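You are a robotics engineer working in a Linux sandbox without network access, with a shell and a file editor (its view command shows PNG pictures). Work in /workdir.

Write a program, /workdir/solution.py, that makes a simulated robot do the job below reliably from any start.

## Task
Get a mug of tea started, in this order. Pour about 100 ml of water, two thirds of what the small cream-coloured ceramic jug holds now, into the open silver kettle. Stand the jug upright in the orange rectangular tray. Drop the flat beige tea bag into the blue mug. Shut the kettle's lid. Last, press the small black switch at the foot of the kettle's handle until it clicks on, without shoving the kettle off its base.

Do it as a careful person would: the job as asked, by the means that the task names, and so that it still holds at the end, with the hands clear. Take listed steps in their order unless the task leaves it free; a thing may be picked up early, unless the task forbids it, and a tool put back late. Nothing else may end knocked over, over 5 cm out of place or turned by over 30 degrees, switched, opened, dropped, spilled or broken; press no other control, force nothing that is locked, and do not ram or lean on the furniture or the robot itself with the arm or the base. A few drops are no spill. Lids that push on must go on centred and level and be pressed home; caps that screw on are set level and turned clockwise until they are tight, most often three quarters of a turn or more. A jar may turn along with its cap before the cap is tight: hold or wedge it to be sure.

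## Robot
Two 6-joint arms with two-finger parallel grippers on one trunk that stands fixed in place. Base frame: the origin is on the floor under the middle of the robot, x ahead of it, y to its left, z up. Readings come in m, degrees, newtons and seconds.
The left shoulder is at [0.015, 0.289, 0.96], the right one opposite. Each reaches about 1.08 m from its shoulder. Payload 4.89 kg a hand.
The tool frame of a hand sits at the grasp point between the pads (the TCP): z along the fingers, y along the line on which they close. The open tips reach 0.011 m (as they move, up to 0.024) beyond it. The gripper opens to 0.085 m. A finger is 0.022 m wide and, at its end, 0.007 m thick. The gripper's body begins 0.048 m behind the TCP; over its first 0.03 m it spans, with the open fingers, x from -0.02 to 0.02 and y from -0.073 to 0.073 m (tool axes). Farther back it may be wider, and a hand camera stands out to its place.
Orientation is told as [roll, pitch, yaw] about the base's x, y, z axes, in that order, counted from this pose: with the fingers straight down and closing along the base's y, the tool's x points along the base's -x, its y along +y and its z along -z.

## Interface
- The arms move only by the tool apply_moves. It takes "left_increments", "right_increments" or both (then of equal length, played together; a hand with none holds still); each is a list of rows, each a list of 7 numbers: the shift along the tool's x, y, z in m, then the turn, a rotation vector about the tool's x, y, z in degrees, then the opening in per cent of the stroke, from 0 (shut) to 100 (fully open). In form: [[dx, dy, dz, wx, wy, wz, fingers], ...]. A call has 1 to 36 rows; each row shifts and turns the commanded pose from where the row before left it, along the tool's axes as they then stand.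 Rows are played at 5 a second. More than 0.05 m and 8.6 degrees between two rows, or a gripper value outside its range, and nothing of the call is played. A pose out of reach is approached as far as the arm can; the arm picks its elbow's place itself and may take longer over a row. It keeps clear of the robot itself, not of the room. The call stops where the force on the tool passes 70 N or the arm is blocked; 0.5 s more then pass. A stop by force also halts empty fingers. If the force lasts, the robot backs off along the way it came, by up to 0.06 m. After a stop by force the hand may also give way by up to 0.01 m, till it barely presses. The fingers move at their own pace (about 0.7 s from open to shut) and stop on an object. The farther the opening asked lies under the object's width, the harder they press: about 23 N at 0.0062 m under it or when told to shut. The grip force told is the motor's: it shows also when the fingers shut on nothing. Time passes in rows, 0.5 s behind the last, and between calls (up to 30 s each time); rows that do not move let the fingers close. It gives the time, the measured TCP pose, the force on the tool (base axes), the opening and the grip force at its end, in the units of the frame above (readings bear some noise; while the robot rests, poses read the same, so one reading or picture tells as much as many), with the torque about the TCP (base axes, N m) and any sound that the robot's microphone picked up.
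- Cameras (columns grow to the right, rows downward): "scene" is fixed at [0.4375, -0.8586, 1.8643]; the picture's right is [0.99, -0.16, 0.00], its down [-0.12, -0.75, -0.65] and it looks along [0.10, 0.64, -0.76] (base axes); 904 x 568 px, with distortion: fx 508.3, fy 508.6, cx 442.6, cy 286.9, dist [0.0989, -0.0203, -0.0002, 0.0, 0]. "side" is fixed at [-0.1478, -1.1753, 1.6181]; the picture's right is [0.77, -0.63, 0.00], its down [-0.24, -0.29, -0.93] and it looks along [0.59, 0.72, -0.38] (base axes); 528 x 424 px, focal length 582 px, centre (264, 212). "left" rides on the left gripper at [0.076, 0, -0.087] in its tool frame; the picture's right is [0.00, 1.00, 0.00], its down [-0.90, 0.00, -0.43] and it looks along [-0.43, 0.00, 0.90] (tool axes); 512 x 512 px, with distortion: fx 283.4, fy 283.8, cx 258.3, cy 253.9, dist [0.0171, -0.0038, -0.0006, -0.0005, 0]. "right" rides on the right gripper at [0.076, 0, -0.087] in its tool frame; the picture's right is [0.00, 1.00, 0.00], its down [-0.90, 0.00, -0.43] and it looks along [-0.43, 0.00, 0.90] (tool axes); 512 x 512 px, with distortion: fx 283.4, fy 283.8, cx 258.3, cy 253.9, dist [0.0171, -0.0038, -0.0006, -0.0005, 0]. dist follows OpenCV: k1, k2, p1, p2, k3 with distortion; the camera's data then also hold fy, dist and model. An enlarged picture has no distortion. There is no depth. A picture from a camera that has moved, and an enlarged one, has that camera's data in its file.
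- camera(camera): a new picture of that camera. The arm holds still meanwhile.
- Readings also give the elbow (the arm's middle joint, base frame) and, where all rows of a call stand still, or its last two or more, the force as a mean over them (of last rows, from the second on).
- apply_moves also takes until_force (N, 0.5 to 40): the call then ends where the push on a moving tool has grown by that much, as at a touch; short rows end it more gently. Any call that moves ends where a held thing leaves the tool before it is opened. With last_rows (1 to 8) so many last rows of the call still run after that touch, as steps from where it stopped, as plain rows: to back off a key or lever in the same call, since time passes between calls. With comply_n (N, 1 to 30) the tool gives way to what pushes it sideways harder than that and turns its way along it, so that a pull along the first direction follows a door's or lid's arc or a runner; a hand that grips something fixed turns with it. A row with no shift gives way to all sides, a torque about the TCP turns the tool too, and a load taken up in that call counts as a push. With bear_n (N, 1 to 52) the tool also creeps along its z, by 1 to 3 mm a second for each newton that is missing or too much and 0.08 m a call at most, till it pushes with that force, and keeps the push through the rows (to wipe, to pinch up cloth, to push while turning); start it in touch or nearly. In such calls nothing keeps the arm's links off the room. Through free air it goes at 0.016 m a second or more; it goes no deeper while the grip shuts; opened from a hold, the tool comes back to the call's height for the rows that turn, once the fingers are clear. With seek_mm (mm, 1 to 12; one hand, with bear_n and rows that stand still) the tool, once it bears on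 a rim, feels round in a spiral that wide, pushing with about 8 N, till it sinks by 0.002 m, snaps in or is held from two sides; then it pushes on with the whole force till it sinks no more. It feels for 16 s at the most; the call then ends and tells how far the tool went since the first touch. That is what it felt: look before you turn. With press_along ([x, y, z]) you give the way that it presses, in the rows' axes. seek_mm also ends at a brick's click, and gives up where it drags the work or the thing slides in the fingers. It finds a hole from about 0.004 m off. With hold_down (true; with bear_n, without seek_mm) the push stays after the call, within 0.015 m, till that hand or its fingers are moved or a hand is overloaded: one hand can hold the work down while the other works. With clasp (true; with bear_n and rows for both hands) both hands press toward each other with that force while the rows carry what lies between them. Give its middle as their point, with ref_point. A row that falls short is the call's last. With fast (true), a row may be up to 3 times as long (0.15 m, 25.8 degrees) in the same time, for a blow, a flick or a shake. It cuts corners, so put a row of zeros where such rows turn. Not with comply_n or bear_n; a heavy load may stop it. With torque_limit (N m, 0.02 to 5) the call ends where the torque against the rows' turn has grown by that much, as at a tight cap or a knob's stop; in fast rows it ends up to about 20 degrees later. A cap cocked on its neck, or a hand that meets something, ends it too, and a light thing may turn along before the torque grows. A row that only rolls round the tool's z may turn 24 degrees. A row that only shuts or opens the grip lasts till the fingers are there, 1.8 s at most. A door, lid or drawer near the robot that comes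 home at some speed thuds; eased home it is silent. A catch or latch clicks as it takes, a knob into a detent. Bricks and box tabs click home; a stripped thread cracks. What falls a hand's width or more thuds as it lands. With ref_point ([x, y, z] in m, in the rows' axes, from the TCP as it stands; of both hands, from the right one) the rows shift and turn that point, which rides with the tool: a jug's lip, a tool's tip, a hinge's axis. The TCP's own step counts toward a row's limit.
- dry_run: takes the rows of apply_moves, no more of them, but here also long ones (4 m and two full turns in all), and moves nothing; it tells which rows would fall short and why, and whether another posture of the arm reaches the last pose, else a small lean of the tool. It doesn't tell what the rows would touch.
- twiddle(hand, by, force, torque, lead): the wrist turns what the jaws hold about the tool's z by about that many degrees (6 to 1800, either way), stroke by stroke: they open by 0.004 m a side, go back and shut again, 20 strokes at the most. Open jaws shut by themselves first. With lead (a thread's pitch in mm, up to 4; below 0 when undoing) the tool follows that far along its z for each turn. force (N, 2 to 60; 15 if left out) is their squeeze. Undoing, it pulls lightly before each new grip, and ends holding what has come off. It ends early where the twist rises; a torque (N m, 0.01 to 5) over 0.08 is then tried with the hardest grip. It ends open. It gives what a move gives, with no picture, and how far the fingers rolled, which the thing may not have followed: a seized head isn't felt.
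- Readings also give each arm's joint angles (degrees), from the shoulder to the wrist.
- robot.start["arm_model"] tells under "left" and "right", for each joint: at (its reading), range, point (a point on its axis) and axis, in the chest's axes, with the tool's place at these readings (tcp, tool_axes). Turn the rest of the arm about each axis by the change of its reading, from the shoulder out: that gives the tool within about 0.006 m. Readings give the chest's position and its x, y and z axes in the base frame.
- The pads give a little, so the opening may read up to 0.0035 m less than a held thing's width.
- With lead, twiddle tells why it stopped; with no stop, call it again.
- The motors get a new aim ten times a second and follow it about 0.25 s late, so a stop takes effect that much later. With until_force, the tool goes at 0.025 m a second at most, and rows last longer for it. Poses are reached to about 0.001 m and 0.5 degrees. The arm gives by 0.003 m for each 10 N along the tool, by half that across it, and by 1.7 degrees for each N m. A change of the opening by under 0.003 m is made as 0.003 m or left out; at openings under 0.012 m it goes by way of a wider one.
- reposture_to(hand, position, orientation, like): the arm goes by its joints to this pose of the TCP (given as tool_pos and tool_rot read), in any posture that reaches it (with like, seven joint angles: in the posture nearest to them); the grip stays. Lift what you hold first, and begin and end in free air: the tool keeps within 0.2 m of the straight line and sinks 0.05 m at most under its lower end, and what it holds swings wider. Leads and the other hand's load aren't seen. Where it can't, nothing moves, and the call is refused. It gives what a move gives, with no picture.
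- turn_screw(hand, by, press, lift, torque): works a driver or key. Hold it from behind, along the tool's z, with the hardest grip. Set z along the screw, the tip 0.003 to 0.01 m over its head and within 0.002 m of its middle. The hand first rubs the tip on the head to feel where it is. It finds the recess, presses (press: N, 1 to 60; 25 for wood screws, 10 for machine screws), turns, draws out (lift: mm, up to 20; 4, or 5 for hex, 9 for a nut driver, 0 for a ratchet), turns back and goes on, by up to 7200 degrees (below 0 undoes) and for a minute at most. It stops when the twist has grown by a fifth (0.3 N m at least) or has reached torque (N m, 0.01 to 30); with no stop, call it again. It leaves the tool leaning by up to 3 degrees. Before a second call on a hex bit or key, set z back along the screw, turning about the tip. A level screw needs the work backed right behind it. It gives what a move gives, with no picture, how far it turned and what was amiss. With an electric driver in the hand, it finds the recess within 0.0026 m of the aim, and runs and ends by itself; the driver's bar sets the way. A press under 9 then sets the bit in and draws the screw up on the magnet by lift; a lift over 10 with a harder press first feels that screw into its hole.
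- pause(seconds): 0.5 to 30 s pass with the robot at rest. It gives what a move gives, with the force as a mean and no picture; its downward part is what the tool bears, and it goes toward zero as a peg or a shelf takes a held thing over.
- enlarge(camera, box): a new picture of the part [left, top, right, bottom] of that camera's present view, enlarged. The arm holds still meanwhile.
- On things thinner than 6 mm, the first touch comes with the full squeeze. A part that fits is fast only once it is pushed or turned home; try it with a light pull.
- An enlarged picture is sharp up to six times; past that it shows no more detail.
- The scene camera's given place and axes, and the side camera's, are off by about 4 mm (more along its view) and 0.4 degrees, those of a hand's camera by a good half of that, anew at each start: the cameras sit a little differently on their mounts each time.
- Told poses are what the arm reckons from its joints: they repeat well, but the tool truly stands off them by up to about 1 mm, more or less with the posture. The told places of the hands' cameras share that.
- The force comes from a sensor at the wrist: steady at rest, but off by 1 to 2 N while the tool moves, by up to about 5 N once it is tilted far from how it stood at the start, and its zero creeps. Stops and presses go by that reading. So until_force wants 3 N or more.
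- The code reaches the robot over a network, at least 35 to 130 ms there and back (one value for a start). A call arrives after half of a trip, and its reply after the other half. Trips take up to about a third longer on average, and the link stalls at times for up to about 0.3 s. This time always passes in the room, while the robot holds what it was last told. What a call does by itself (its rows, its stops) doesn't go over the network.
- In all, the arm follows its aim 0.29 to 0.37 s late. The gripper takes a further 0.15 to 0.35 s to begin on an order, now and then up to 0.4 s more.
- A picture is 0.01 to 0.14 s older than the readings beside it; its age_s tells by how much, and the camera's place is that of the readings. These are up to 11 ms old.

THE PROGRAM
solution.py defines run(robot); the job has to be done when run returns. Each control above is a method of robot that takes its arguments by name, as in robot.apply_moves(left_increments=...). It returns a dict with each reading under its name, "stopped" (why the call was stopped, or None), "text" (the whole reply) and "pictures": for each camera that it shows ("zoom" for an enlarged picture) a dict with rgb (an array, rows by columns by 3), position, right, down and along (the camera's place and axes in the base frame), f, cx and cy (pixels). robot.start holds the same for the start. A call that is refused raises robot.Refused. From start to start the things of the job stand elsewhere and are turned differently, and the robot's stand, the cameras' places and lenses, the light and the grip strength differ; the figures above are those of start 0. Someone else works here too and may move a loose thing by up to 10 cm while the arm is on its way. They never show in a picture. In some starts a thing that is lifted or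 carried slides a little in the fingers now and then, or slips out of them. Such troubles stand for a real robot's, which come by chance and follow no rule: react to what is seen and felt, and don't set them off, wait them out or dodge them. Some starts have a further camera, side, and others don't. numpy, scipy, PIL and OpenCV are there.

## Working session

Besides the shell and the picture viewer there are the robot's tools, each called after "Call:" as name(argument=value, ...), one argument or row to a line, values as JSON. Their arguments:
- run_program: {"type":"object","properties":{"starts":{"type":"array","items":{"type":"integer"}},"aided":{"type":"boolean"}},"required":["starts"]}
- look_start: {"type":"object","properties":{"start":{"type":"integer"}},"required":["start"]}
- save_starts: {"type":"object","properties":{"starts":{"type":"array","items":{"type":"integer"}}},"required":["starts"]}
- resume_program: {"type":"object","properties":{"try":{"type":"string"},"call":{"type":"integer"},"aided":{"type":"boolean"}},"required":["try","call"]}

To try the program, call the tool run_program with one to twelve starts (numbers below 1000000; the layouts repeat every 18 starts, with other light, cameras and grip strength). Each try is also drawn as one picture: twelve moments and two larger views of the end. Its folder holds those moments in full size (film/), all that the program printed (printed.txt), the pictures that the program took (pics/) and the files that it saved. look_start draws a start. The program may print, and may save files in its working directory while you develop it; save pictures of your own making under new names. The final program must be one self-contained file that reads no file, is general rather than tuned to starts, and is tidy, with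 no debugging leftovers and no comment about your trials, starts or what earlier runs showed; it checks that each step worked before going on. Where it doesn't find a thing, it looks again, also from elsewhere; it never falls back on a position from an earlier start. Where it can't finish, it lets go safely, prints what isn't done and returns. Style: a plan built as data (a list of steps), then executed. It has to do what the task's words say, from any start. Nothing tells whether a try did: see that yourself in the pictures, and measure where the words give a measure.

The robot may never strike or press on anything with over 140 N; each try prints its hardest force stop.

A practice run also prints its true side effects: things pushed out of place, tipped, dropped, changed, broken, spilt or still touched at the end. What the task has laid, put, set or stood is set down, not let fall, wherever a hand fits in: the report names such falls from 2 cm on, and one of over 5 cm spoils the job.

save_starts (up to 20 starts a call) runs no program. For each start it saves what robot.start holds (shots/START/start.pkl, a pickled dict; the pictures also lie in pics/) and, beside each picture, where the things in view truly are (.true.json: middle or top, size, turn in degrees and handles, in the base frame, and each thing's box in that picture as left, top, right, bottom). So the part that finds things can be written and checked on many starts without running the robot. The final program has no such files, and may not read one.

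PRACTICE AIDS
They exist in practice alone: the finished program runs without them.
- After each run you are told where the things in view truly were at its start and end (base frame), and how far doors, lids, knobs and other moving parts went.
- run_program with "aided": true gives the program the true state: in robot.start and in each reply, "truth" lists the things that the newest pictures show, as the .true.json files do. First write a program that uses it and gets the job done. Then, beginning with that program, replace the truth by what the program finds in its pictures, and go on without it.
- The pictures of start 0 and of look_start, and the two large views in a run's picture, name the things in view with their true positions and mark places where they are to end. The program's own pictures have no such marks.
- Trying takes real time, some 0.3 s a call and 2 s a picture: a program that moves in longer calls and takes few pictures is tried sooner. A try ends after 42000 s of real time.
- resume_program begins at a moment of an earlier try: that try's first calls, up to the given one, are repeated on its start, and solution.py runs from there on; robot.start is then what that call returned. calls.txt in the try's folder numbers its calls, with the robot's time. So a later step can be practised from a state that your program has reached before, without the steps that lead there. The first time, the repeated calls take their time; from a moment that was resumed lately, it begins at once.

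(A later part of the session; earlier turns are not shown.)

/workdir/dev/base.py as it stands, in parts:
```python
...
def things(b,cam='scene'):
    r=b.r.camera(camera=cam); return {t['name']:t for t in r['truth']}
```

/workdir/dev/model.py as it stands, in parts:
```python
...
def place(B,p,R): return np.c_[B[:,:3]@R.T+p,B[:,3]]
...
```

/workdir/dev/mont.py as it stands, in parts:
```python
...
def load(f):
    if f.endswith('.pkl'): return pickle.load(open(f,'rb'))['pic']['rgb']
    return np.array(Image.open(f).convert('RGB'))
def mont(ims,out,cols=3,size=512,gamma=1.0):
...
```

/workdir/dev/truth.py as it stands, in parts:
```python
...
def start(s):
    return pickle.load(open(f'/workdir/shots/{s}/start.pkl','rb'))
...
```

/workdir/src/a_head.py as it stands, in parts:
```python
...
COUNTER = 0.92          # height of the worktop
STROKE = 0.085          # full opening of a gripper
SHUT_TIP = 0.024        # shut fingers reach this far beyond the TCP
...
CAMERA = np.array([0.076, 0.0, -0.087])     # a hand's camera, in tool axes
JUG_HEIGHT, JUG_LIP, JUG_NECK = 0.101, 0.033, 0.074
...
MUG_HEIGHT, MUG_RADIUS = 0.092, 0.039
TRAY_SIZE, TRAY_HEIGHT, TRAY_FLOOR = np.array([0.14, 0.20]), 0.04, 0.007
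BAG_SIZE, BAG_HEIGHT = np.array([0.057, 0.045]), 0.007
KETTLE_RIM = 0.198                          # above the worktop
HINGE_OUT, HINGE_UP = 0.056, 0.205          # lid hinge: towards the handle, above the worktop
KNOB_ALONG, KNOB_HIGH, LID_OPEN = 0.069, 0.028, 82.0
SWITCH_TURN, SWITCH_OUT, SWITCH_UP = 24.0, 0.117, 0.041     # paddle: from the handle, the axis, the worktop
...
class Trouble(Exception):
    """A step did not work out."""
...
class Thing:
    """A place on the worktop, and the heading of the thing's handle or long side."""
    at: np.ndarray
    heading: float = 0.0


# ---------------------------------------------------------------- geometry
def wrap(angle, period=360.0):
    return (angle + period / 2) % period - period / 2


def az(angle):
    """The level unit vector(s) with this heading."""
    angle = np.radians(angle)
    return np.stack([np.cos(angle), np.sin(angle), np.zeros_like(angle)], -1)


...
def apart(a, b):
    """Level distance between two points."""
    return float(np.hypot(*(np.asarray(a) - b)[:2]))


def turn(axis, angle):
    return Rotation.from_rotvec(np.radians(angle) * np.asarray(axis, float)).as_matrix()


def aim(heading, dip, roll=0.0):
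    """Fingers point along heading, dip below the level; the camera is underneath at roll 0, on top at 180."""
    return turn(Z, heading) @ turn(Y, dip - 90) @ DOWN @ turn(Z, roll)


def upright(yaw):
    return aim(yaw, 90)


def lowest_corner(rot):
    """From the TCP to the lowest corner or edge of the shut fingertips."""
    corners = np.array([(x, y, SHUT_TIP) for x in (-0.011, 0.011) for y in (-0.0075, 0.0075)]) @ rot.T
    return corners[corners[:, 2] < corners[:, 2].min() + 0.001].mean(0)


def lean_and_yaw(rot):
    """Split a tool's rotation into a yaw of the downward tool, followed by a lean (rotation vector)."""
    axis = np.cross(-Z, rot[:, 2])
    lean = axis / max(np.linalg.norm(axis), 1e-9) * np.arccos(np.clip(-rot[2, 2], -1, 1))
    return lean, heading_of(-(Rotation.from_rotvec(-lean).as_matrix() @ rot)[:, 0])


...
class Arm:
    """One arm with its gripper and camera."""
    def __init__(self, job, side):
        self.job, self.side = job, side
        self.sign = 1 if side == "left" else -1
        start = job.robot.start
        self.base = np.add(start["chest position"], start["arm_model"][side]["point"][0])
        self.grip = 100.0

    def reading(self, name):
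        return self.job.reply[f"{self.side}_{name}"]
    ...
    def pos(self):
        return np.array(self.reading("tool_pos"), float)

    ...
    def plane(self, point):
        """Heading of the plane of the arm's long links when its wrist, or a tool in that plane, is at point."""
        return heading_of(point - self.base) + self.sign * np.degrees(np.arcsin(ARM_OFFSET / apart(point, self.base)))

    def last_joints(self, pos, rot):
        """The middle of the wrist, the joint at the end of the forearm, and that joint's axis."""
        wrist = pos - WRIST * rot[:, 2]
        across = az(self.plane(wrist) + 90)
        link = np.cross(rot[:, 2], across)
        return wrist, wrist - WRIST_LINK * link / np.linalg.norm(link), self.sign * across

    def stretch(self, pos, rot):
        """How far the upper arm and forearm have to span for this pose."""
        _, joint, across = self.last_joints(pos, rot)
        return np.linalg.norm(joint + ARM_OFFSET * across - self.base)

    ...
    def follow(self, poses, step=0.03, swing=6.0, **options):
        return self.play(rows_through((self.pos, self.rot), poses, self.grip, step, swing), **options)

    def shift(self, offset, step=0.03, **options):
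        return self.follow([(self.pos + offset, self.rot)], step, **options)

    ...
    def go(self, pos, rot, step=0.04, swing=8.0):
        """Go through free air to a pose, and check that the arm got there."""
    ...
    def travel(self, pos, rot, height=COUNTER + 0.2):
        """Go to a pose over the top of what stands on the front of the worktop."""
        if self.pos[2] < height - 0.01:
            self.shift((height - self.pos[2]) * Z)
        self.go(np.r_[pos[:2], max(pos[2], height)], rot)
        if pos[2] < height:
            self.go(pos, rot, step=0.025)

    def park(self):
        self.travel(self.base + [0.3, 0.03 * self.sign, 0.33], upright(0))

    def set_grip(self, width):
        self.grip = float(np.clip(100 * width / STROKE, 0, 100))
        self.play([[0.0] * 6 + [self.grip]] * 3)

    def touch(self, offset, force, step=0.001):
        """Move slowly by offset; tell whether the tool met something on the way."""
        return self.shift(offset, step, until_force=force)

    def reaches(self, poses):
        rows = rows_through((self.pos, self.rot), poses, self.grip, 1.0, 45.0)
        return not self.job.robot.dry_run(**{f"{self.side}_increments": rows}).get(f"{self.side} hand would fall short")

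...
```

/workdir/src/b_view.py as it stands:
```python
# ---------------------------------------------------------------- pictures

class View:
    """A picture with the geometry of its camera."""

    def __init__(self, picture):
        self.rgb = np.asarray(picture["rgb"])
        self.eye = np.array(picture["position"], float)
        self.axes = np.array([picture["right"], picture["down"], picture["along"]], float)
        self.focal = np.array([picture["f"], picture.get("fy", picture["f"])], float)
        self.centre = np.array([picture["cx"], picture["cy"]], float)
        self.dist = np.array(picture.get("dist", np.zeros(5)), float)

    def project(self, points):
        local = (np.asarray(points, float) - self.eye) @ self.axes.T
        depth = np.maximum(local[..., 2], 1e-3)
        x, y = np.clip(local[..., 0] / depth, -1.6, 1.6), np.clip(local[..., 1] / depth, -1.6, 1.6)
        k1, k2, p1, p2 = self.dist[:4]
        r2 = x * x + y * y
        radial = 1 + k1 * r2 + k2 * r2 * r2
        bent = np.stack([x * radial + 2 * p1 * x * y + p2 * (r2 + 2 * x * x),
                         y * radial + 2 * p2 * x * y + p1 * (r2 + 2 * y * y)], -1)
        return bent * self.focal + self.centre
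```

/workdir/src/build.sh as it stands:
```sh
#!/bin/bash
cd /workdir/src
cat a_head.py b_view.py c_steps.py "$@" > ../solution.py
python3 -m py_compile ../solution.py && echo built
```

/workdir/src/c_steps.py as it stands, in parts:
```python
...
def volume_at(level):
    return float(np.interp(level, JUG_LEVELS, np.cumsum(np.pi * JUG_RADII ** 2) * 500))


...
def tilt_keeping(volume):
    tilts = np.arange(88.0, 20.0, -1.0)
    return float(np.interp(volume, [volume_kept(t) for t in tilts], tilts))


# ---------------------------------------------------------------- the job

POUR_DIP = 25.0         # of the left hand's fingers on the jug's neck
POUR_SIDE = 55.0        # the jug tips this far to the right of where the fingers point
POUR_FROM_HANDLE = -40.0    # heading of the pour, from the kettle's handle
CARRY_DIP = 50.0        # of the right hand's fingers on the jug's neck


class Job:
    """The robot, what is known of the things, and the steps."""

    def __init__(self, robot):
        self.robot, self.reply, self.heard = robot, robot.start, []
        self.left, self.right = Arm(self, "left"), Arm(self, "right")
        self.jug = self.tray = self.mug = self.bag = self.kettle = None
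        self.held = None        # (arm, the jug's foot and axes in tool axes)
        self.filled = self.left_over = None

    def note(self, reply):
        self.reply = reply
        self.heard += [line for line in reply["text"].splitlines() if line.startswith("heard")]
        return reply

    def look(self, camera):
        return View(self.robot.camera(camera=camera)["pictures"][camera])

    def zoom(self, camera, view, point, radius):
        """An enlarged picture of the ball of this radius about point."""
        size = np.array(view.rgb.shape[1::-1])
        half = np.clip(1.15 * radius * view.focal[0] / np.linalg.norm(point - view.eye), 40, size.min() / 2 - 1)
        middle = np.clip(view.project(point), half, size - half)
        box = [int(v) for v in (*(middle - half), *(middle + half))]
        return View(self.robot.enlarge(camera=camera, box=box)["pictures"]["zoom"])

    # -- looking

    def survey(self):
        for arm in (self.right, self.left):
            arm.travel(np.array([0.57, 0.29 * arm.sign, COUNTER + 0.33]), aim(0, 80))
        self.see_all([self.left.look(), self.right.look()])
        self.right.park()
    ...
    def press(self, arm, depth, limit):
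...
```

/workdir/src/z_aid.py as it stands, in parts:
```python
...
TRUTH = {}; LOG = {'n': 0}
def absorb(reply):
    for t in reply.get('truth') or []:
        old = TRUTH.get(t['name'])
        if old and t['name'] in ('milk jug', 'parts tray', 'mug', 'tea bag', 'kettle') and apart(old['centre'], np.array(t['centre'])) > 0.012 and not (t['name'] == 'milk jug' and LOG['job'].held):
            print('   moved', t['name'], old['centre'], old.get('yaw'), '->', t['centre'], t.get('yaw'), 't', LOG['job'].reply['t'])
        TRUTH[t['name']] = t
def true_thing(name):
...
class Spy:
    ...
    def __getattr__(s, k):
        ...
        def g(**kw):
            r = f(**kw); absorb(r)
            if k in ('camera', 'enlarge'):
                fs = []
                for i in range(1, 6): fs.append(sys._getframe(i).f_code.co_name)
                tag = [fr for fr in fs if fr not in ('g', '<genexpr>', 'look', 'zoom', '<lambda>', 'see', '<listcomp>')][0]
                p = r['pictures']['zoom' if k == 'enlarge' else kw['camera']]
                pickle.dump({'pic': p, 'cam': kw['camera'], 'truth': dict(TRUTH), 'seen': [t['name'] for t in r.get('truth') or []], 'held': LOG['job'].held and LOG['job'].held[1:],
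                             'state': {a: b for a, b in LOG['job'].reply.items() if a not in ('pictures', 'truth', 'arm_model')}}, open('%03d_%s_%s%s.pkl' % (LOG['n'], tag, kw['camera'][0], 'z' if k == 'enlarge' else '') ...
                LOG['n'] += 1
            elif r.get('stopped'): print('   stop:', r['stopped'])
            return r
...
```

```bash
cd /workdir; python3 - <<'E'
import sys,pickle,glob,cv2,numpy as np
sys.path.insert(0,'dev'); from mont import *
R=sorted(glob.glob('runs/*'))[-1]+'/'
fs=sorted(glob.glob(R+'*.pkl'))
ims=[load(f)[150:400,135:385] for f in fs[6:14]]+[load(fs[14])]
for f in fs[6:]: print(pickle.load(open(f,'rb'))['truth']['tea bag'])
mont(ims,'view/a.png',5,380,0.7)
E
```

```text
{'name': 'tea bag', 'centre': [0.55, 0.03, 0.925], 'corners': [[0.582, 0.047, 0.924], [0.526, 0.057, 0.925], [0.518, 0.013, 0.923], [0.574, 0.003, 0.923]], 'top_z': 0.93}
{'name': 'tea bag', 'centre': [0.55, 0.03, 0.927], 'corners': [[0.579, 0.038, 0.921], [0.525, 0.047, 0.922], [0.521, 0.022, 0.922], [0.575, 0.014, 0.925]], 'top_z': 0.938}
{'name': 'tea bag', 'centre': [0.55, 0.03, 0.927], 'corners': [[0.578, 0.033, 0.922], [0.526, 0.047, 0.922], [0.522, 0.021, 0.922], [0.575, 0.016, 0.925]], 'top_z': 0.938}
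{'name': 'tea bag', 'centre': [0.55, 0.029, 0.928], 'corners': [[0.578, 0.032, 0.924], [0.527, 0.046, 0.921], [0.524, 0.022, 0.922], [0.572, 0.012, 0.923]], 'top_z': 0.941}
{'name': 'tea bag', 'centre': [0.55, 0.031, 0.965], 'corners': [[0.577, 0.035, 0.967], [0.528, 0.045, 0.966], [0.524, 0.025, 0.968], [0.574, 0.018, 0.956]], 'top_z': 0.979}
{'name': 'tea bag', 'centre': [0.58, 0.37, 1.068], 'corners': [[0.605, 0.365, 1.068], [0.602, 0.384, 1.072], [0.555, 0.377, 1.07], [0.557, 0.357, 1.071]], 'top_z': 1.082}
{'name': 'tea bag', 'centre': [0.58, 0.37, 0.996], 'corners': [[0.604, 0.364, 0.999], [0.604, 0.383, 1.0], [0.555, 0.377, 0.998], [0.557, 0.356, 1.0]], 'top_z': 1.012}
{'name': 'tea bag', 'centre': [0.573, 0.366, 0.936], 'corners': [[0.595, 0.36, 0.934], [0.581, 0.398, 0.935], [0.548, 0.366, 0.935], [0.57, 0.344, 0.937]], 'top_z': 0.95}
{'name': 'tea bag', 'centre': [0.573, 0.366, 0.936], 'corners': [[0.595, 0.36, 0.934], [0.581, 0.398, 0.935], [0.548, 0.366, 0.935], [0.57, 0.344, 0.937]], 'top_z': 0.95}
```

View /workdir/view/a.png

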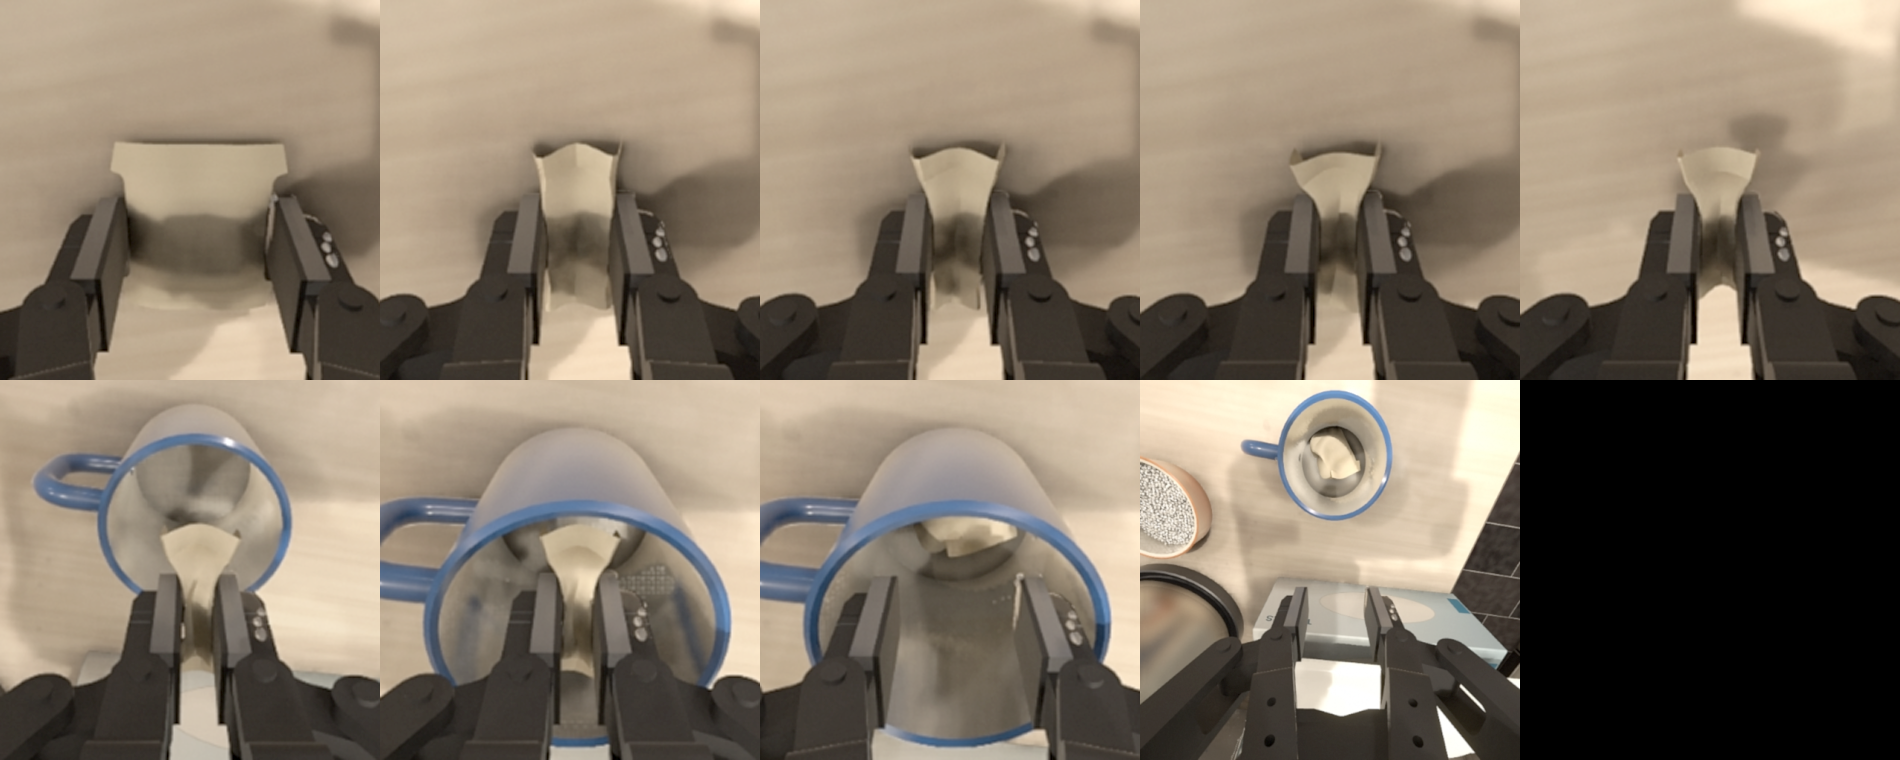

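```bash
cd /workdir/src; python3 - <<'E'
s=open('a_head.py').read()
a=s.index("    def reaches(self")
s=s[:a]+'''    def press(self, depth, limit):
        """Push down, a little at a time and with limit newtons at most; tell whether something clicked."""
        zero, bottom = self.force, self.pos[2] - depth
        self.job.heard.clear()
        self.touch(-depth * Z, 3)
        for _ in range(40):
            if "click" in self.job.heard or self.pos[2] < bottom or np.linalg.norm(self.force - zero) > limit:
                break
            self.shift(-0.0012 * Z)
        return "click" in self.job.heard

    def look(self, box=None):
        """A picture from the hand's camera; one of a part of the view is sharper and better exposed."""
        robot = self.job.robot
        if box is None:
            return View(robot.camera(camera=self.side)["pictures"][self.side])
        return View(robot.enlarge(camera=self.side, box=[int(v) for v in box])["pictures"]["zoom"])

    def look_at(self, point, radius):
        """An enlarged picture of the ball with this radius about point."""
        rest_pos, rest_rot, view = self.at_rest
        point = rest_pos + rest_rot @ self.rot.T @ (point - self.pos)
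        size = np.array(view.rgb.shape[1::-1])
        half = np.clip(1.15 * radius * view.focal[0] / np.linalg.norm(point - view.eye), 43, size.min() / 2 - 1)
        middle = np.clip(view.project(point), half, size - half)
        return self.look([*(middle - half), *(middle + half)])


'''
s=s.replace("        self.grip = 100.0\n","        self.grip = 100.0\n        self.at_rest = (self.pos, self.rot, View(start[\"pictures\"][side]))\n")
open('a_head.py','w').write(s)
s=open('c_steps.py').read()
a=s.index("# ---------------------------------------------------------------- the job")
s=s[:a]+'''# ---------------------------------------------------------------- the job

ASKED = 100.0               # to be poured, if that is two thirds of what the jug holds
POUR_DIP = 25.0             # of the left hand's fingers on the jug's neck
POUR_SIDE = 55.0            # the jug tips this far to the right of where those fingers point
POUR_FROM_HANDLE = -40.0    # heading of the pour, counted from the kettle's handle
CARRY_DIP = 50.0            # of the right hand's fingers on the jug's neck
HANDLE_ASIDE = 20.0         # the jug's handle points this far to the left of the pouring fingers
FREE_BAND = [0, 0, 512, 300]    # the part of a hand camera's picture that the fingers leave free
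STATIONS = [(0.57, -0.42), (0.57, -0.05), (0.57, 0.36),
            (0.5, -0.62), (0.62, -0.24), (0.62, 0.15), (0.5, 0.58)]    # to look over the worktop from


class Job:
    """The robot, what is known of the things, and the steps."""

    def __init__(self, robot):
        self.robot, self.reply, self.heard = robot, robot.start, set()
        self.left, self.right = Arm(self, "left"), Arm(self, "right")
        self.things = {}
        self.kettle = None
        self.overviews = []
        self.holder = None          # the arm that has the jug
        self.in_hand = None         # the held jug's foot and axes, in tool axes
        self.taken_by = 0.0         # heading of the fingers when they took the jug
        self.filled = None          # what the jug held at first

    def note(self, reply):
        self.reply = reply
        self.heard.update(str(reply.get("heard") or "").replace(",", " ").split())
        return reply

    # ---- finding the things

    def clear_for(self, arm):
        """Take the other arm out of this one's way."""
        (self.left if arm is self.right else self.right).park()

    def search(self, names, stations):
        """Look over the worktop from the stations in turn, till all the named things have been seen."""
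        best = {}
        for count, (x, y) in enumerate(stations, 1):
            arm = self.left if y > 0.1 else self.right
            self.clear_for(arm)
            arm.travel(np.array([x, y, COUNTER + 0.33]), aim(0, 80))
            view = arm.look(FREE_BAND)
            self.overviews = [view, *self.overviews[:2]]
            for name in names:
                thing = FINDERS[name](view, np.array([x + 0.05, y, COUNTER]), 0.36)
                if thing and (name not in best or thing.score > best[name].score):
                    best[name] = thing
            if len(best) == len(names) and count >= min(len(names), 3):
                self.things.update(best)
                return
        raise Trouble("cannot find the " + " or the ".join(name for name in names if name not in best))

    def search_again(self, name):
        was = self.things[name].at
        self.search([name], sorted(STATIONS, key=lambda station: apart((*station, 0), was)))

    def sight(self, arm, name, within):
        """Look for a thing where it was last seen; give what is found there, or None."""
        height, radius = LOOKS[name]
        was = self.things[name]
        return FINDERS[name](arm.look_at(was.at + height * Z, radius + within), was.at, within)

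    def inspect(self, arm, name):
        """Find a thing exactly, with the camera straight above it. Search for it if it has gone."""
        for _ in range(4):
            self.clear_for(arm)
            was = self.things[name]
            rot = upright(arm.plane(was.at))
            arm.travel(was.at + (LOOKS[name][0] + 0.06 + LOOKS[name][1] / 2) * Z - rot @ (CAMERA * X), rot)
            thing = self.sight(arm, name, 0.025)
            if thing:
                self.things[name] = thing
                if apart(thing.at, was.at) < 0.012:
                    return thing
            else:
                self.search_again(name)
        raise Trouble(f"cannot get a good look at the {name}")

    def confirm(self, arm, name, within=0.01):
        """A last look from close by: give the thing's place, which must still be where it was."""
        thing = self.sight(arm, name, 0.015)
        if not thing or apart(thing.at, self.things[name].at) > within:
            raise Trouble(f"the {name} is no longer where it was")
        return thing.at

    def locate_kettle(self, arm, headings):
        """Find the kettle from the front, then exactly from these headings."""
        self.clear_for(arm)
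        for y in (0.17, -0.05, 0.4):
            if self.kettle is None:
                arm.travel(np.array([0.53, y, COUNTER + 0.32]), aim(0, 40))
                self.kettle = find_kettle(arm.look([0, 0, 512, 340]), np.array([0.85, y, COUNTER]), 0.25)
        if self.kettle is None:
            raise Trouble("cannot find the kettle")
        views = []
        for heading in headings:
            arm.travel(self.kettle.at - 0.23 * az(heading) + 0.3 * Z, aim(heading, 48))
            views.append(arm.look_at(self.kettle.at + 0.14 * Z, 0.19))
        self.kettle = fit_kettle(views, self.kettle)
        if self.kettle is None:
            raise Trouble("the kettle is not where it was")
        return views

    def survey(self):
        self.search(list(FINDERS), STATIONS)

    # ---- handling the jug

    def turn_jug(self, at, heading):
        """Pinch the jug's lip from above, and stand it at that place with its handle along heading."""
        arm, jug = self.right, self.things["jug"]
        middle, swing = arm.plane(jug.at), wrap(heading - jug.heading)
        yaw = middle - swing / 2 + wrap(jug.heading - middle + swing / 2, 180)
        yaw -= np.clip(yaw - middle + swing / 2, -15, 15) if abs(swing) > 130 else 0
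        pinch = (JUG_HEIGHT - 0.004) * Z
        arm.travel(jug.at + pinch + 0.04 * Z, upright(yaw))
        arm.go(self.confirm(arm, "jug") + pinch, upright(yaw), step=0.012)
        arm.set_grip(0)
        if not 0.058 < arm.opening < 0.07:
            raise Trouble("the fingers missed the jug's lip")
        arm.shift(0.008 * Z, 0.004)
        arm.go(at + pinch + 0.008 * Z, upright(yaw + swing), step=0.012, swing=5)
        arm.touch(-0.012 * Z, 4)
        arm.set_grip(STROKE)
        arm.shift(0.06 * Z)
        self.things["jug"] = Thing(at, heading)

    def wrist_room(self, at, heading):
        """How far the left wrist, which hangs low, keeps from the mug while it takes the jug at that place."""
        rot, points = aim(heading, POUR_DIP), []
        for back in (0.0, 0.035, 0.07):
            tcp = at + JUG_NECK * Z - back * rot[:, 2]
            wrist, joint, across = self.left.last_joints(tcp, rot)
            for ends in ((tcp - 0.07 * rot[:, 2], wrist), (wrist, joint), (joint, joint + 0.16 * across)):
                points.extend(np.linspace(*ends, 8))
        offsets = np.array(points) - self.things["mug"].at
        aside = np.hypot(offsets[:, 0], offsets[:, 1]) - MUG_RADIUS - 0.02
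        return np.hypot(np.maximum(aside, 0), np.maximum(offsets[:, 2] - MUG_HEIGHT, 0)).min() - 0.05

    def free_way(self, goal):
        """Whether the jug can be brought to goal just above the worktop, and stand there."""
        jug, tray, bag = (self.things[name] for name in ("jug", "tray", "tea bag"))
        for point in np.linspace(jug.at, goal, 6)[1:]:
            outside_tray = np.abs((point - tray.at) @ turn(Z, tray.heading))[:2] - TRAY_SIZE / 2
            if np.linalg.norm(np.maximum(outside_tray, 0)) < 0.075 or apart(point, bag.at) < 0.08:
                return False
        return any(bare(view, goal, 0.05) for view in self.overviews)

    def pouring_stand(self):
        """The nearest place where the left hand has room to take the jug, and the heading to take it by."""
        offsets = [np.array([-a, -b, 0]) for a in np.arange(0, 0.17, 0.02) for b in np.arange(0, 0.21, 0.02)]
        stands = [(self.things["jug"].at + offset, skew) for offset in sorted(offsets, key=np.linalg.norm)
                  for skew in (22, 32, 42)]
        for at, skew in stands:
            heading = self.left.plane(at) - skew
            if self.wrist_room(at, heading) > 0.015 and (apart(at, stands[0][0]) == 0 or self.free_way(at)):
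                return at, heading
        raise Trouble("there is no room to take the jug")

    def present_jug(self, stand, slack):
        """See that the jug stands as stand() asks: it gives a place and the heading of the taking fingers."""
        jug = self.inspect(self.right, "jug")
        at, heading = stand()
        if apart(at, jug.at) > 0.005 or abs(wrap(jug.heading - heading - HANDLE_ASIDE / 2)) > slack:
            self.turn_jug(at, heading + HANDLE_ASIDE)
            jug = self.inspect(self.right, "jug")
            if apart(at, jug.at) > 0.015 or abs(wrap(jug.heading - heading - HANDLE_ASIDE / 2)) > slack:
                raise Trouble("the jug does not stand as it was put")
        return heading

    def take_jug(self, arm, heading, dip):
        """Take the jug by its neck, with the camera on top and looking into it, and lift it a little."""
        rot = aim(heading, dip, 180)
        to_grasp = JUG_NECK * Z - 0.005 * rot[:, 2]
        self.clear_for(arm)
        arm.travel(self.things["jug"].at + to_grasp - 0.06 * rot[:, 2], rot)
        at = self.confirm(arm, "jug")
        arm.go(at + to_grasp, rot, step=0.015)
        arm.set_grip(0)
        if not 0.054 < arm.opening < 0.066:
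            raise Trouble("the fingers missed the jug's neck")
        self.holder, self.taken_by = arm, heading
        self.in_hand = (arm.rot.T @ (at - arm.pos), arm.rot.T @ turn(Z, heading))
        arm.shift(0.015 * Z, 0.005)
        self.check_hold()

    def check_hold(self):
        """See how the jug sits in the fingers now; give the picture and the jug's foot and axes."""
        arm = self.holder
        if arm.opening < 0.045:
            raise Trouble("the jug has slipped out of the fingers")
        foot, axes = arm.pos + arm.rot @ self.in_hand[0], arm.rot @ self.in_hand[1]
        view = arm.look_at(foot + 0.095 * axes[:, 2], 0.042)
        foot, axes = fit_held_jug(view, foot, axes)
        self.in_hand = (arm.rot.T @ (foot - arm.pos), arm.rot.T @ axes)
        return view, foot, axes

    def holding(self, foot, axes):
        """The tool's pose that gives the held jug this foot and these axes."""
        rot = axes @ self.in_hand[1].T
        return foot - rot @ self.in_hand[0], rot

    def carry(self, foot, heading, step=0.02):
        self.holder.go(*self.holding(foot, turn(Z, heading)), step=step, swing=4)

    def set_jug_down(self, at, heading, floor):
        arm = self.holder
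        self.carry(at + (floor + 0.03) * Z, heading, 0.012)
        self.check_hold()
        self.carry(at + (floor + 0.01) * Z, heading, 0.007)
        if not arm.touch(-0.025 * Z, 4):
            raise Trouble("the jug met no ground")
        arm.set_grip(STROKE)
        self.holder = None
        self.things["jug"] = Thing(at)
        arm.shift(-0.07 * arm.rot[:, 2], 0.015)

    # ---- pouring

    def tipped(self, tilt):
        """The tool's pose with the jug tipped by tilt, on its way from before the kettle to over its mouth."""
        heading = self.kettle.heading + POUR_FROM_HANDLE
        axes = turn(az(heading + 90), tilt) @ turn(Z, heading + POUR_SIDE)
        short = np.interp(tilt, [35, 50, 62], [0.04, 0.017, 0.012])
        above = np.interp(tilt, [0, 20, 35, 50, 62, 84], [0.1, 0.115, 0.095, 0.076, 0.064, 0.05])
        before = np.interp(tilt, [0, 20, 35], [0.14, 0.07, 0])
        lip = self.kettle.at + (KETTLE_RIM + above) * Z - short * az(heading) - before * X
        return self.holding(lip - axes @ (JUG_LIP * az(-POUR_SIDE) + JUG_HEIGHT * Z), axes)

    def gauge(self):
        """Hold the jug upright before the kettle, and measure the water in it."""
        for _ in range(3):
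            self.left.go(*self.tipped(0), step=0.02, swing=4)
            self.note(self.robot.pause(seconds=2))
            view, foot, axes = self.check_hold()
            level = water_level(view, foot, axes)
            if level and axes[2, 2] > np.cos(np.radians(2.5)):
                return volume_at(level)
        raise Trouble("cannot see how much water is in the jug")

    def tip(self, start, end):
        """Tip the jug over the kettle from where it starts to run to the tilt end, and back."""
        self.left.follow([self.tipped(tilt) for tilt in np.linspace(4, start, 12)], step=0.018, swing=4)
        self.left.follow([self.tipped(tilt) for tilt in np.linspace(start, end, 32)])
        self.note(self.robot.pause(seconds=3))
        self.left.follow([self.tipped(tilt) for tilt in np.linspace(end, 0, 20)], step=0.02, swing=5)

    def pour(self):
        if self.holder is None:
            self.locate_kettle(self.left, (-35, 15))
            heading = self.present_jug(self.pouring_stand, 25)
            self.take_jug(self.left, heading, POUR_DIP)
            self.left.shift(0.17 * Z, 0.02)
        water = self.gauge()
        self.filled = self.filled or water
        keep = self.filled - (ASKED + 2 / 3 * self.filled) / 2
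        end = tilt_keeping(keep)
        for _ in range(3):
            print('water', water, keep, end)
            if water < keep + 8:
                return
            self.tip(min(tilt_keeping(water), end) - 6, end)
            water = self.gauge()
            end += np.clip(tilt_keeping(keep) - tilt_keeping(water), 0, 6)
        if water > keep + 15:
            raise Trouble("too much water stays in the jug")

    # ---- the other steps

    def jug_to_tray(self):
        """The left hand, which does not reach the tray, puts the jug down for the right one."""
        arm = self.right
        if self.holder is self.left:
            self.carry(self.things["jug"].at + 0.14 * Z, self.taken_by)
            self.set_jug_down(self.things["jug"].at, self.taken_by, 0)
        if self.holder is None:
            self.inspect(arm, "tray")
            heading = self.present_jug(self.carrying_stand, 35)
            self.take_jug(arm, heading, CARRY_DIP)
            arm.shift(0.055 * Z, 0.02)
        for _ in range(4):
            tray = self.things["tray"]
            heading = arm.plane(tray.at) - 25
            self.carry(tray.at + 0.08 * Z - 0.012 * az(heading), heading)
            seen = find_tray(arm.look(), tray.at, 0.13, hidden=self.check_hold()[1])
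            if seen is None:
                self.set_jug_down(self.things["jug"].at, self.taken_by, 0)
                raise Trouble("the tray is no longer where it was")
            if apart(seen.at, tray.at) < 0.012:
                break
            self.things["tray"] = seen
        self.set_jug_down(tray.at - 0.012 * az(heading), heading, TRAY_FLOOR)
        jug, tray = self.inspect(arm, "jug"), self.inspect(arm, "tray")
        if (np.abs((jug.at - tray.at) @ turn(Z, tray.heading))[:2] > TRAY_SIZE / 2 - 0.03).any():
            raise Trouble("the jug does not stand in the tray")

    def carrying_stand(self):
        jug = self.things["jug"]
        return jug.at, self.right.plane(jug.at) - np.clip(wrap(self.right.plane(jug.at) - jug.heading), 22, 60)

    def bag_to_mug(self):
        """Pinch the soft tea bag up by its long edges, and let it go inside the mug's mouth."""
        arm = self.left
        self.inspect(arm, "mug")
        bag = self.inspect(arm, "tea bag")
        middle = arm.plane(bag.at)
        rot = upright(middle + wrap(bag.heading - middle, 180))
        arm.set_grip(0.062)
        arm.go(bag.at + 0.055 * Z, rot)
        arm.go(self.confirm(arm, "tea bag") + 0.027 * Z, rot, step=0.01)
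        if not arm.touch(-0.016 * Z, 4):
            raise Trouble("the fingers met no worktop")
        for rise, width in ((0.0035, 0.04), (0.0025, 0)):      # the fingertips come forward as they shut
            arm.shift(rise * Z, 0.003)
            arm.set_grip(width)
        arm.shift(0.04 * Z, 0.01)
        for _ in range(4):
            mug = self.things["mug"]
            rot = upright(arm.plane(mug.at))
            arm.travel(mug.at + (MUG_HEIGHT + 0.06) * Z, rot)
            if arm.opening < 0.003:
                raise Trouble("the tea bag is not in the fingers")
            seen = find_mug(arm.look(), mug.at, 0.03)
            if seen and apart(seen.at, mug.at) < 0.01:
                break
            self.search_again("mug")
        arm.go(seen.at + (MUG_HEIGHT + 0.004) * Z, rot, step=0.012)
        arm.set_grip(0.035)
        arm.shift(0.06 * Z)
        mug = self.inspect(arm, "mug")
        if not bag_in_mug(arm.look_at(mug.at + MUG_HEIGHT * Z, MUG_RADIUS), mug.at):
            raise Trouble("the tea bag is not in the mug")

    def shut_lid(self):
        """Push the lid over by its knob, then press the knob down till the catch takes."""
        arm = self.right
        self.locate_kettle(arm, (10, 45))
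        rot = aim(self.kettle.heading + 123, 30)
        front = -0.16 * az(self.kettle.heading + 110)
        arc = [(lid_knob(self.kettle, angle, clear) - (SHUT_TIP - 0.005) * rot[:, 2], rot)
               for angle, clear in ((LID_OPEN, 0.035), *((angle, 0.011) for angle in (LID_OPEN, 72, 62, 52, 42, 30)))]
        arm.set_grip(0)
        arm.go(arc[0][0] + front, rot)
        arm.go(*arc[0])
        arm.follow(arc[1:], step=0.004)
        arm.go(lid_knob(self.kettle, 2, 0.012) - lowest_corner(rot), rot, step=0.012)
        clicked = arm.press(0.026, 48)
        arm.shift(0.035 * Z)
        arm.shift(front)
        gap = lid_gap(arm.look_at(self.kettle.at + (KETTLE_RIM + 0.04) * Z, 0.09), self.kettle)
        if not clicked:
            raise Trouble("the lid did not click")

    def press_switch(self):
        """Reach round the kettle's handle from behind it, and push the paddle down."""
        arm, kettle = self.right, self.kettle
        paddle = kettle.at + SWITCH_OUT * az(kettle.heading + SWITCH_TURN) + SWITCH_UP * Z
        for heading in kettle.heading + np.arange(157.5, 145, -1.0):
            rot = aim(heading, 33.5, 132)
            if arm.stretch(paddle - 0.006 * Z - lowest_corner(rot), rot) < 0.811:
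                break
        above = 0.008 * Z - lowest_corner(rot)
        back = 0.085 * (Z - az(kettle.heading + 160))
        way_in = [paddle + above + back + offset for offset in (0.06 * Z - 0.18 * X, 0.03 * Z - 0.04 * X, 0)]
        arm.set_grip(0)
        for point in way_in:
            arm.go(point, rot)
        paddle = find_paddle(arm.look_at(paddle, 0.05), paddle, kettle.heading + SWITCH_TURN)
        arm.go(paddle + above, rot, step=0.008)
        clicked = arm.press(0.024, 30)
        arm.go(paddle + above, rot, step=0.008)
        arm.go(way_in[2], rot, step=0.012)
        arm.look_at(paddle, 0.05)
        for point in way_in[1::-1]:
            arm.go(point, rot)
        if not clicked:
            raise Trouble("the switch did not click")

    def clear_hands(self):
        for arm in (self.right, self.left):
            arm.park()

    def recover(self):
        """After a trouble: free the hands that do not hold the jug."""
        if self.holder and self.holder.opening < 0.045:
            self.holder = None
        for arm in (self.right, self.left):
            if arm is not self.holder:
                arm.set_grip(STROKE)
                if arm.pos[2] < COUNTER + 0.15:
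                    arm.shift(-0.06 * arm.rot[:, 2], 0.015)


PLAN = [
    ("find the things", Job.survey),
    ("pour the water into the kettle", Job.pour),
    ("stand the jug in the tray", Job.jug_to_tray),
    ("drop the tea bag into the mug", Job.bag_to_mug),
    ("shut the kettle's lid", Job.shut_lid),
    ("press the kettle's switch", Job.press_switch),
    ("take the hands away", Job.clear_hands),
]


def run(robot):
    job = Job(robot)
    for name, step in PLAN:
        for _ in range(4):
            try:
                step(job)
                break
            except Trouble as trouble:
                print(f"Trouble while trying to {name}: {trouble}", job.reply['t'])
                job.recover()
        else:
            return
'''
open('c_steps.py','w').write(s)
s=open('a_head.py').read()
s=s.replace("    heading: float = 0.0\n","    heading: float = 0.0\n    score: float = 0.0\n")
s=s.replace('''    def park(self):
        self.travel(self.base + [0.3, 0.03 * self.sign, 0.33], upright(0))
''','''    def park(self):
        home = self.base + [0.28, 0.1 * self.sign, 0.33]
        if np.linalg.norm(self.pos - home) > 0.01:
            self.travel(home, upright(0))
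''')
s=s.replace('''def lean_and_yaw(''','''def lid_knob(kettle, angle, clear=0.0):
    """The point this far off the top of the lid's knob, when the lid stands open by angle."""
    out, sin, cos = az(kettle.heading), np.sin(np.radians(angle)), np.cos(np.radians(angle))
    hinge = kettle.at + HINGE_OUT * out + HINGE_UP * Z
    return hinge + KNOB_ALONG * (sin * Z - cos * out) + (KNOB_HIGH + clear) * (sin * out + cos * Z)


def lean_and_yaw(''')
open('a_head.py','w').write(s)
E
cat > z_fake.py <<'E'
LOOKS = {"jug": (JUG_HEIGHT, 0.05), "tray": (TRAY_HEIGHT, 0.24), "mug": (MUG_HEIGHT, 0.05), "tea bag": (BAG_HEIGHT, 0.06)}
def faker(true_name, h):
    def f(view, near, within, hidden=None):
        if true_name not in TRUTH: return None
        t = true_thing(true_name); uv = view.project(t.at + h * Z); size = np.array(view.rgb.shape[1::-1])
        t.score = 1 / (1 + apart(t.at, near))
        return t if apart(t.at, near) < within and (uv > 0).all() and (uv < size).all() else None
    return f
find_jug, find_tray, find_mug, find_bag, find_kettle = faker('milk jug', 0.1), faker('parts tray', 0.04), faker('mug', 0.09), faker('tea bag', 0), faker('kettle', 0.1)
FINDERS = {"jug": find_jug, "tray": find_tray, "mug": find_mug, "tea bag": find_bag}
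fit_kettle = lambda views, guess: true_thing('kettle')
bare = lambda view, at, r: at[0] > true_thing('kettle').at[0] - 0.32
def fit_held_jug(view, foot, axes):
    t = TRUTH['milk jug']; arm = LOG['job'].holder
    if t['tilt'] > 2 or abs(t['foot_top_z'][0] - foot[2]) > 0.003: print('   held', arm.side, 'open', arm.opening, 'tilt', t['tilt'], 'foot', t['foot_top_z'][0], 'model', round(foot[2], 4), 't', LOG['job'].reply['t'])
    return foot, axes
LEV = [0.057, 0.022]
water_level = lambda view, foot, axes: LEV.pop(0) if LEV else 0.022
def bag_in_mug(view, at): return apart(TRUTH['tea bag']['centre'], at) < 0.03 and TRUTH['tea bag']['centre'][2] < 0.99
lid_gap = lambda view, kettle: 0
find_paddle = lambda view, paddle, heading: paddle
E
python3 - <<'E'
s=open('/workdir/src/z_aid.py').read()
s=s.replace("LOG['job'].held and LOG['job'].held[1:]","LOG['job'].holder and LOG['job'].in_hand").replace("LOG['job'].held)","LOG['job'].holder)")
s=s.replace("tag = [fr for fr in fs if fr not in ('g', '<genexpr>', 'look', 'zoom', '<lambda>', 'see', '<listcomp>')][0]","""tag = [fr for fr in fs if fr not in ('g', '<genexpr>', 'look', 'look_at', 'sight', '<lambda>', '<listcomp>')][0]
                if 'sight' in fs: tag += '-' + sys._getframe(fs.index('sight') + 1).f_locals['name'].split()[-1]""")
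s=s.replace("elif r.get('stopped'): print('   stop:', r['stopped'])","elif r.get('stopped') and 'as much as was asked' not in r['stopped']: print('   stop:', r['stopped'])\n            if r.get('heard'): print('   heard', r['heard'], r['t'], r['right_wrist_force'], r['right_tool_pos'])")
s=s.replace("and not (t['name'] == 'milk jug' and LOG['job'].holder):","and not (t['name'] == 'milk jug' and LOG['job'].holder) and old['centre'][2] < 1.04 and t['centre'][2] < 1.04:")
s=s.replace("LOG['job'].reply['t'])\n        TRUTH","LOG['job'].reply['t'], 'L', LOG['job'].left.pos.round(2), 'R', LOG['job'].right.pos.round(2))\n        TRUTH")
open('/workdir/src/z_aid.py','w').write(s)
E
./build.sh z_aid.py z_fake.py
```

```text
built
```

Call:
run_program(
  starts=[109,116],
  aided=true,
)

```text
start 109: the program ran to its end; ended at 436 s after 280 calls; force stops 0; side effects: none; picture: runs/009_start109/film.png
truly, at the start (base frame, m): milk jug middle [0.653, -0.06, 0.971], turned -90.0 degrees; kettle middle [0.881, 0.199, 1.031], turned -78.0 degrees; parts tray middle [0.64, -0.28, 0.94], turned 0.0 degrees; tea bag middle [0.6, 0.08, 0.924]; mug middle [0.63, 0.401, 0.966], turned -90.0 degrees; kettle lid middle [0.886, 0.18, 1.177], turned to 82.0 degrees (shut 0.0, open 82.0); kettle switch middle [0.94, 0.138, 0.958], turned to -0.0 degrees (shut 0.0, open 14.0)
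truly, at the end (base frame, m): milk jug middle [0.623, -0.289, 0.974], turned -114.0 degrees; kettle middle [0.881, 0.199, 1.031], turned -78.0 degrees; parts tray middle [0.638, -0.281, 0.94], turned 0.0 degrees; tea bag middle [0.628, 0.434, 0.939]; mug middle [0.63, 0.401, 0.966], turned -90.0 degrees; kettle lid middle [0.876, 0.225, 1.125], turned to -0.0 degrees (shut 0.0, open 82.0); kettle switch middle [0.94, 0.137, 0.958], turned to -0.0 degrees (shut 0.0, open 14.0); juice bottle middle [1.025, -0.003, 1.064], turned -80.0 degrees; plastic cup middle [0.815, -0.022, 0.968], turned -90.0 degrees; plastic cup middle [0.915, -0.078, 0.968], turned -90.0 degrees; kettle base cord middle [1.04, 0.206, 0.965]; kettle base middle [0.875, 0.228, 0.931], turned -78.0 degrees; kettle base plug middle [1.08, 0.21, 1.1], turned -90.0 degrees; lid middle [1.025, -0.003, 1.203], turned -80.0 degrees; filter box middle [1.048, -0.115, 1.007], turned -88.0 degrees; tea box middle [0.935, -0.152, 0.957], turned -72.0 degrees
truly, parts that move: kettle lid turns from 0 (shut) to 82 (open) degrees: 82 at the start, -0 to 82 on the way, -0 at the end; kettle switch turns from 0 (shut) to 14 (open) degrees: -0 at the start, -0 to 2 on the way, -0 at the end; cutlery drawer slides from 0 (shut) to 420 (open) mm: 0 at the start, 0 to 0 on the way, 0 at the end; utensil drawer slides from 0 (shut) to 420 (open) mm: 0 at the start, 0 to 0 on the way, 0 at the end
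water 147.6635929879351 48.442395325290065 73.49487477412524
water 45.49798735102352 48.442395325290065 73.49487477412524
   held left open 0.0571 tilt 5 foot 0.945 model 0.9507 t 110.7
   moved tea bag [0.63, 0.421, 0.998] None -> [0.628, 0.434, 0.939] None t 208.3 L [0.63 0.42 1.02] R [ 0.34 -0.52  1.29]
   heard click 254.8 [0.8, -0.6, 15.4] [0.8611, 0.2289, 1.1728]
   stop: stopped in row 24 (right hand): the arm was blocked (forearm on something outside); the commanded pose is now the measured one
   stop: stopped in row 1 (right hand): the arm was blocked (forearm on something outside); the commanded pose is now the measured one
Trouble while trying to press the kettle's switch: the right arm was stopped: stopped in row 1 (right hand): the arm was blocked (forearm on something outside); the commanded pose is now the measured one 301.9
   stop: stopped in row 25 (right hand): the arm was blocked (forearm on something outside); the commanded pose is now the measured one
   stop: stopped in row 1 (right hand): the arm was blocked (forearm on something outside); the commanded pose is now the measured one
Trouble while trying to press the kettle's switch: the right arm was stopped: stopped in row 1 (right hand): the arm was blocked (forearm on something outside); the commanded pose is now the measured one 347.7
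   stop: stopped in row 1 (right hand): the arm was blocked (forearm on something outside); the commanded pose is now the measured one
Trouble while trying to press the kettle's switch: the right arm was stopped: stopped in row 1 (right hand): the arm was blocked (forearm on something outside); the commanded pose is now the measured one 379.4
   stop: stopped in row 21 (right hand): the arm was blocked (forearm on something outside); the commanded pose is now the measured one
   stop: stopped in row 1 (right hand): the arm was blocked (forearm on something outside); the commanded pose is now the measured one
Trouble while trying to press the kettle's switch: the right arm was stopped: stopped in row 1 (right hand): the arm was blocked (forearm on something outside); the commanded pose is now the measured one 431.1

start 116: the program ran to its end; ended at 98 s after 56 calls; force stops 0; side effects: none; picture: runs/009_start116/film.png
truly, at the start (base frame, m): milk jug middle [0.629, -0.083, 0.971], turned 29.0 degrees; kettle middle [0.881, 0.199, 1.031], turned -78.0 degrees; parts tray middle [0.627, -0.477, 0.94], turned 45.0 degrees; tea bag middle [0.6, 0.08, 0.924]; mug middle [0.552, 0.238, 0.966], turned 40.0 degrees; kettle lid middle [0.886, 0.181, 1.177], turned to 82.0 degrees (shut 0.0, open 82.0); kettle switch middle [0.94, 0.138, 0.958], turned to -0.0 degrees (shut 0.0, open 14.0)
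truly, at the end (base frame, m): milk jug middle [0.629, -0.083, 0.971], turned 29.0 degrees; kettle middle [0.881, 0.199, 1.031], turned -78.0 degrees; parts tray middle [0.627, -0.477, 0.94], turned 45.0 degrees; tea bag middle [0.6, 0.08, 0.924]; mug middle [0.552, 0.238, 0.966], turned 40.0 degrees; kettle lid middle [0.886, 0.181, 1.177], turned to 82.0 degrees (shut 0.0, open 82.0); kettle switch middle [0.94, 0.138, 0.958], turned to -0.0 degrees (shut 0.0, open 14.0); plastic cup middle [0.815, -0.022, 0.968], turned -90.0 degrees; plastic cup middle [0.915, -0.078, 0.968], turned -90.0 degrees; teaspoon middle [0.8, -0.246, 0.923], turned -28.0 degrees; tea box middle [0.935, -0.152, 0.957], turned -72.0 degrees; teaspoon middle [0.854, -0.291, 0.923], turned -42.0 degrees; juice bottle middle [1.025, -0.003, 1.064], turned -80.0 degrees; lid middle [1.005, -0.222, 1.092], turned -78.0 degrees; coffee jar middle [1.005, -0.222, 1.014], turned -78.0 degrees; sugar dish middle [0.705, 0.238, 0.939], turned -90.0 degrees
truly, parts that move: kettle lid turns from 0 (shut) to 82 (open) degrees: 82 at the start, 82 to 82 on the way, 82 at the end; kettle switch turns from 0 (shut) to 14 (open) degrees: -0 at the start, -0 to -0 on the way, -0 at the end; cutlery drawer slides from 0 (shut) to 420 (open) mm: 0 at the start, 0 to 0 on the way, 0 at the end
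Trouble while trying to pour the water into the kettle: there is no room to take the jug 30.2
Trouble while trying to pour the water into the kettle: there is no room to take the jug 51.5
Trouble while trying to pour the water into the kettle: there is no room to take the jug 74.5
Trouble while trying to pour the water into the kettle: there is no room to take the jug 95.2
```

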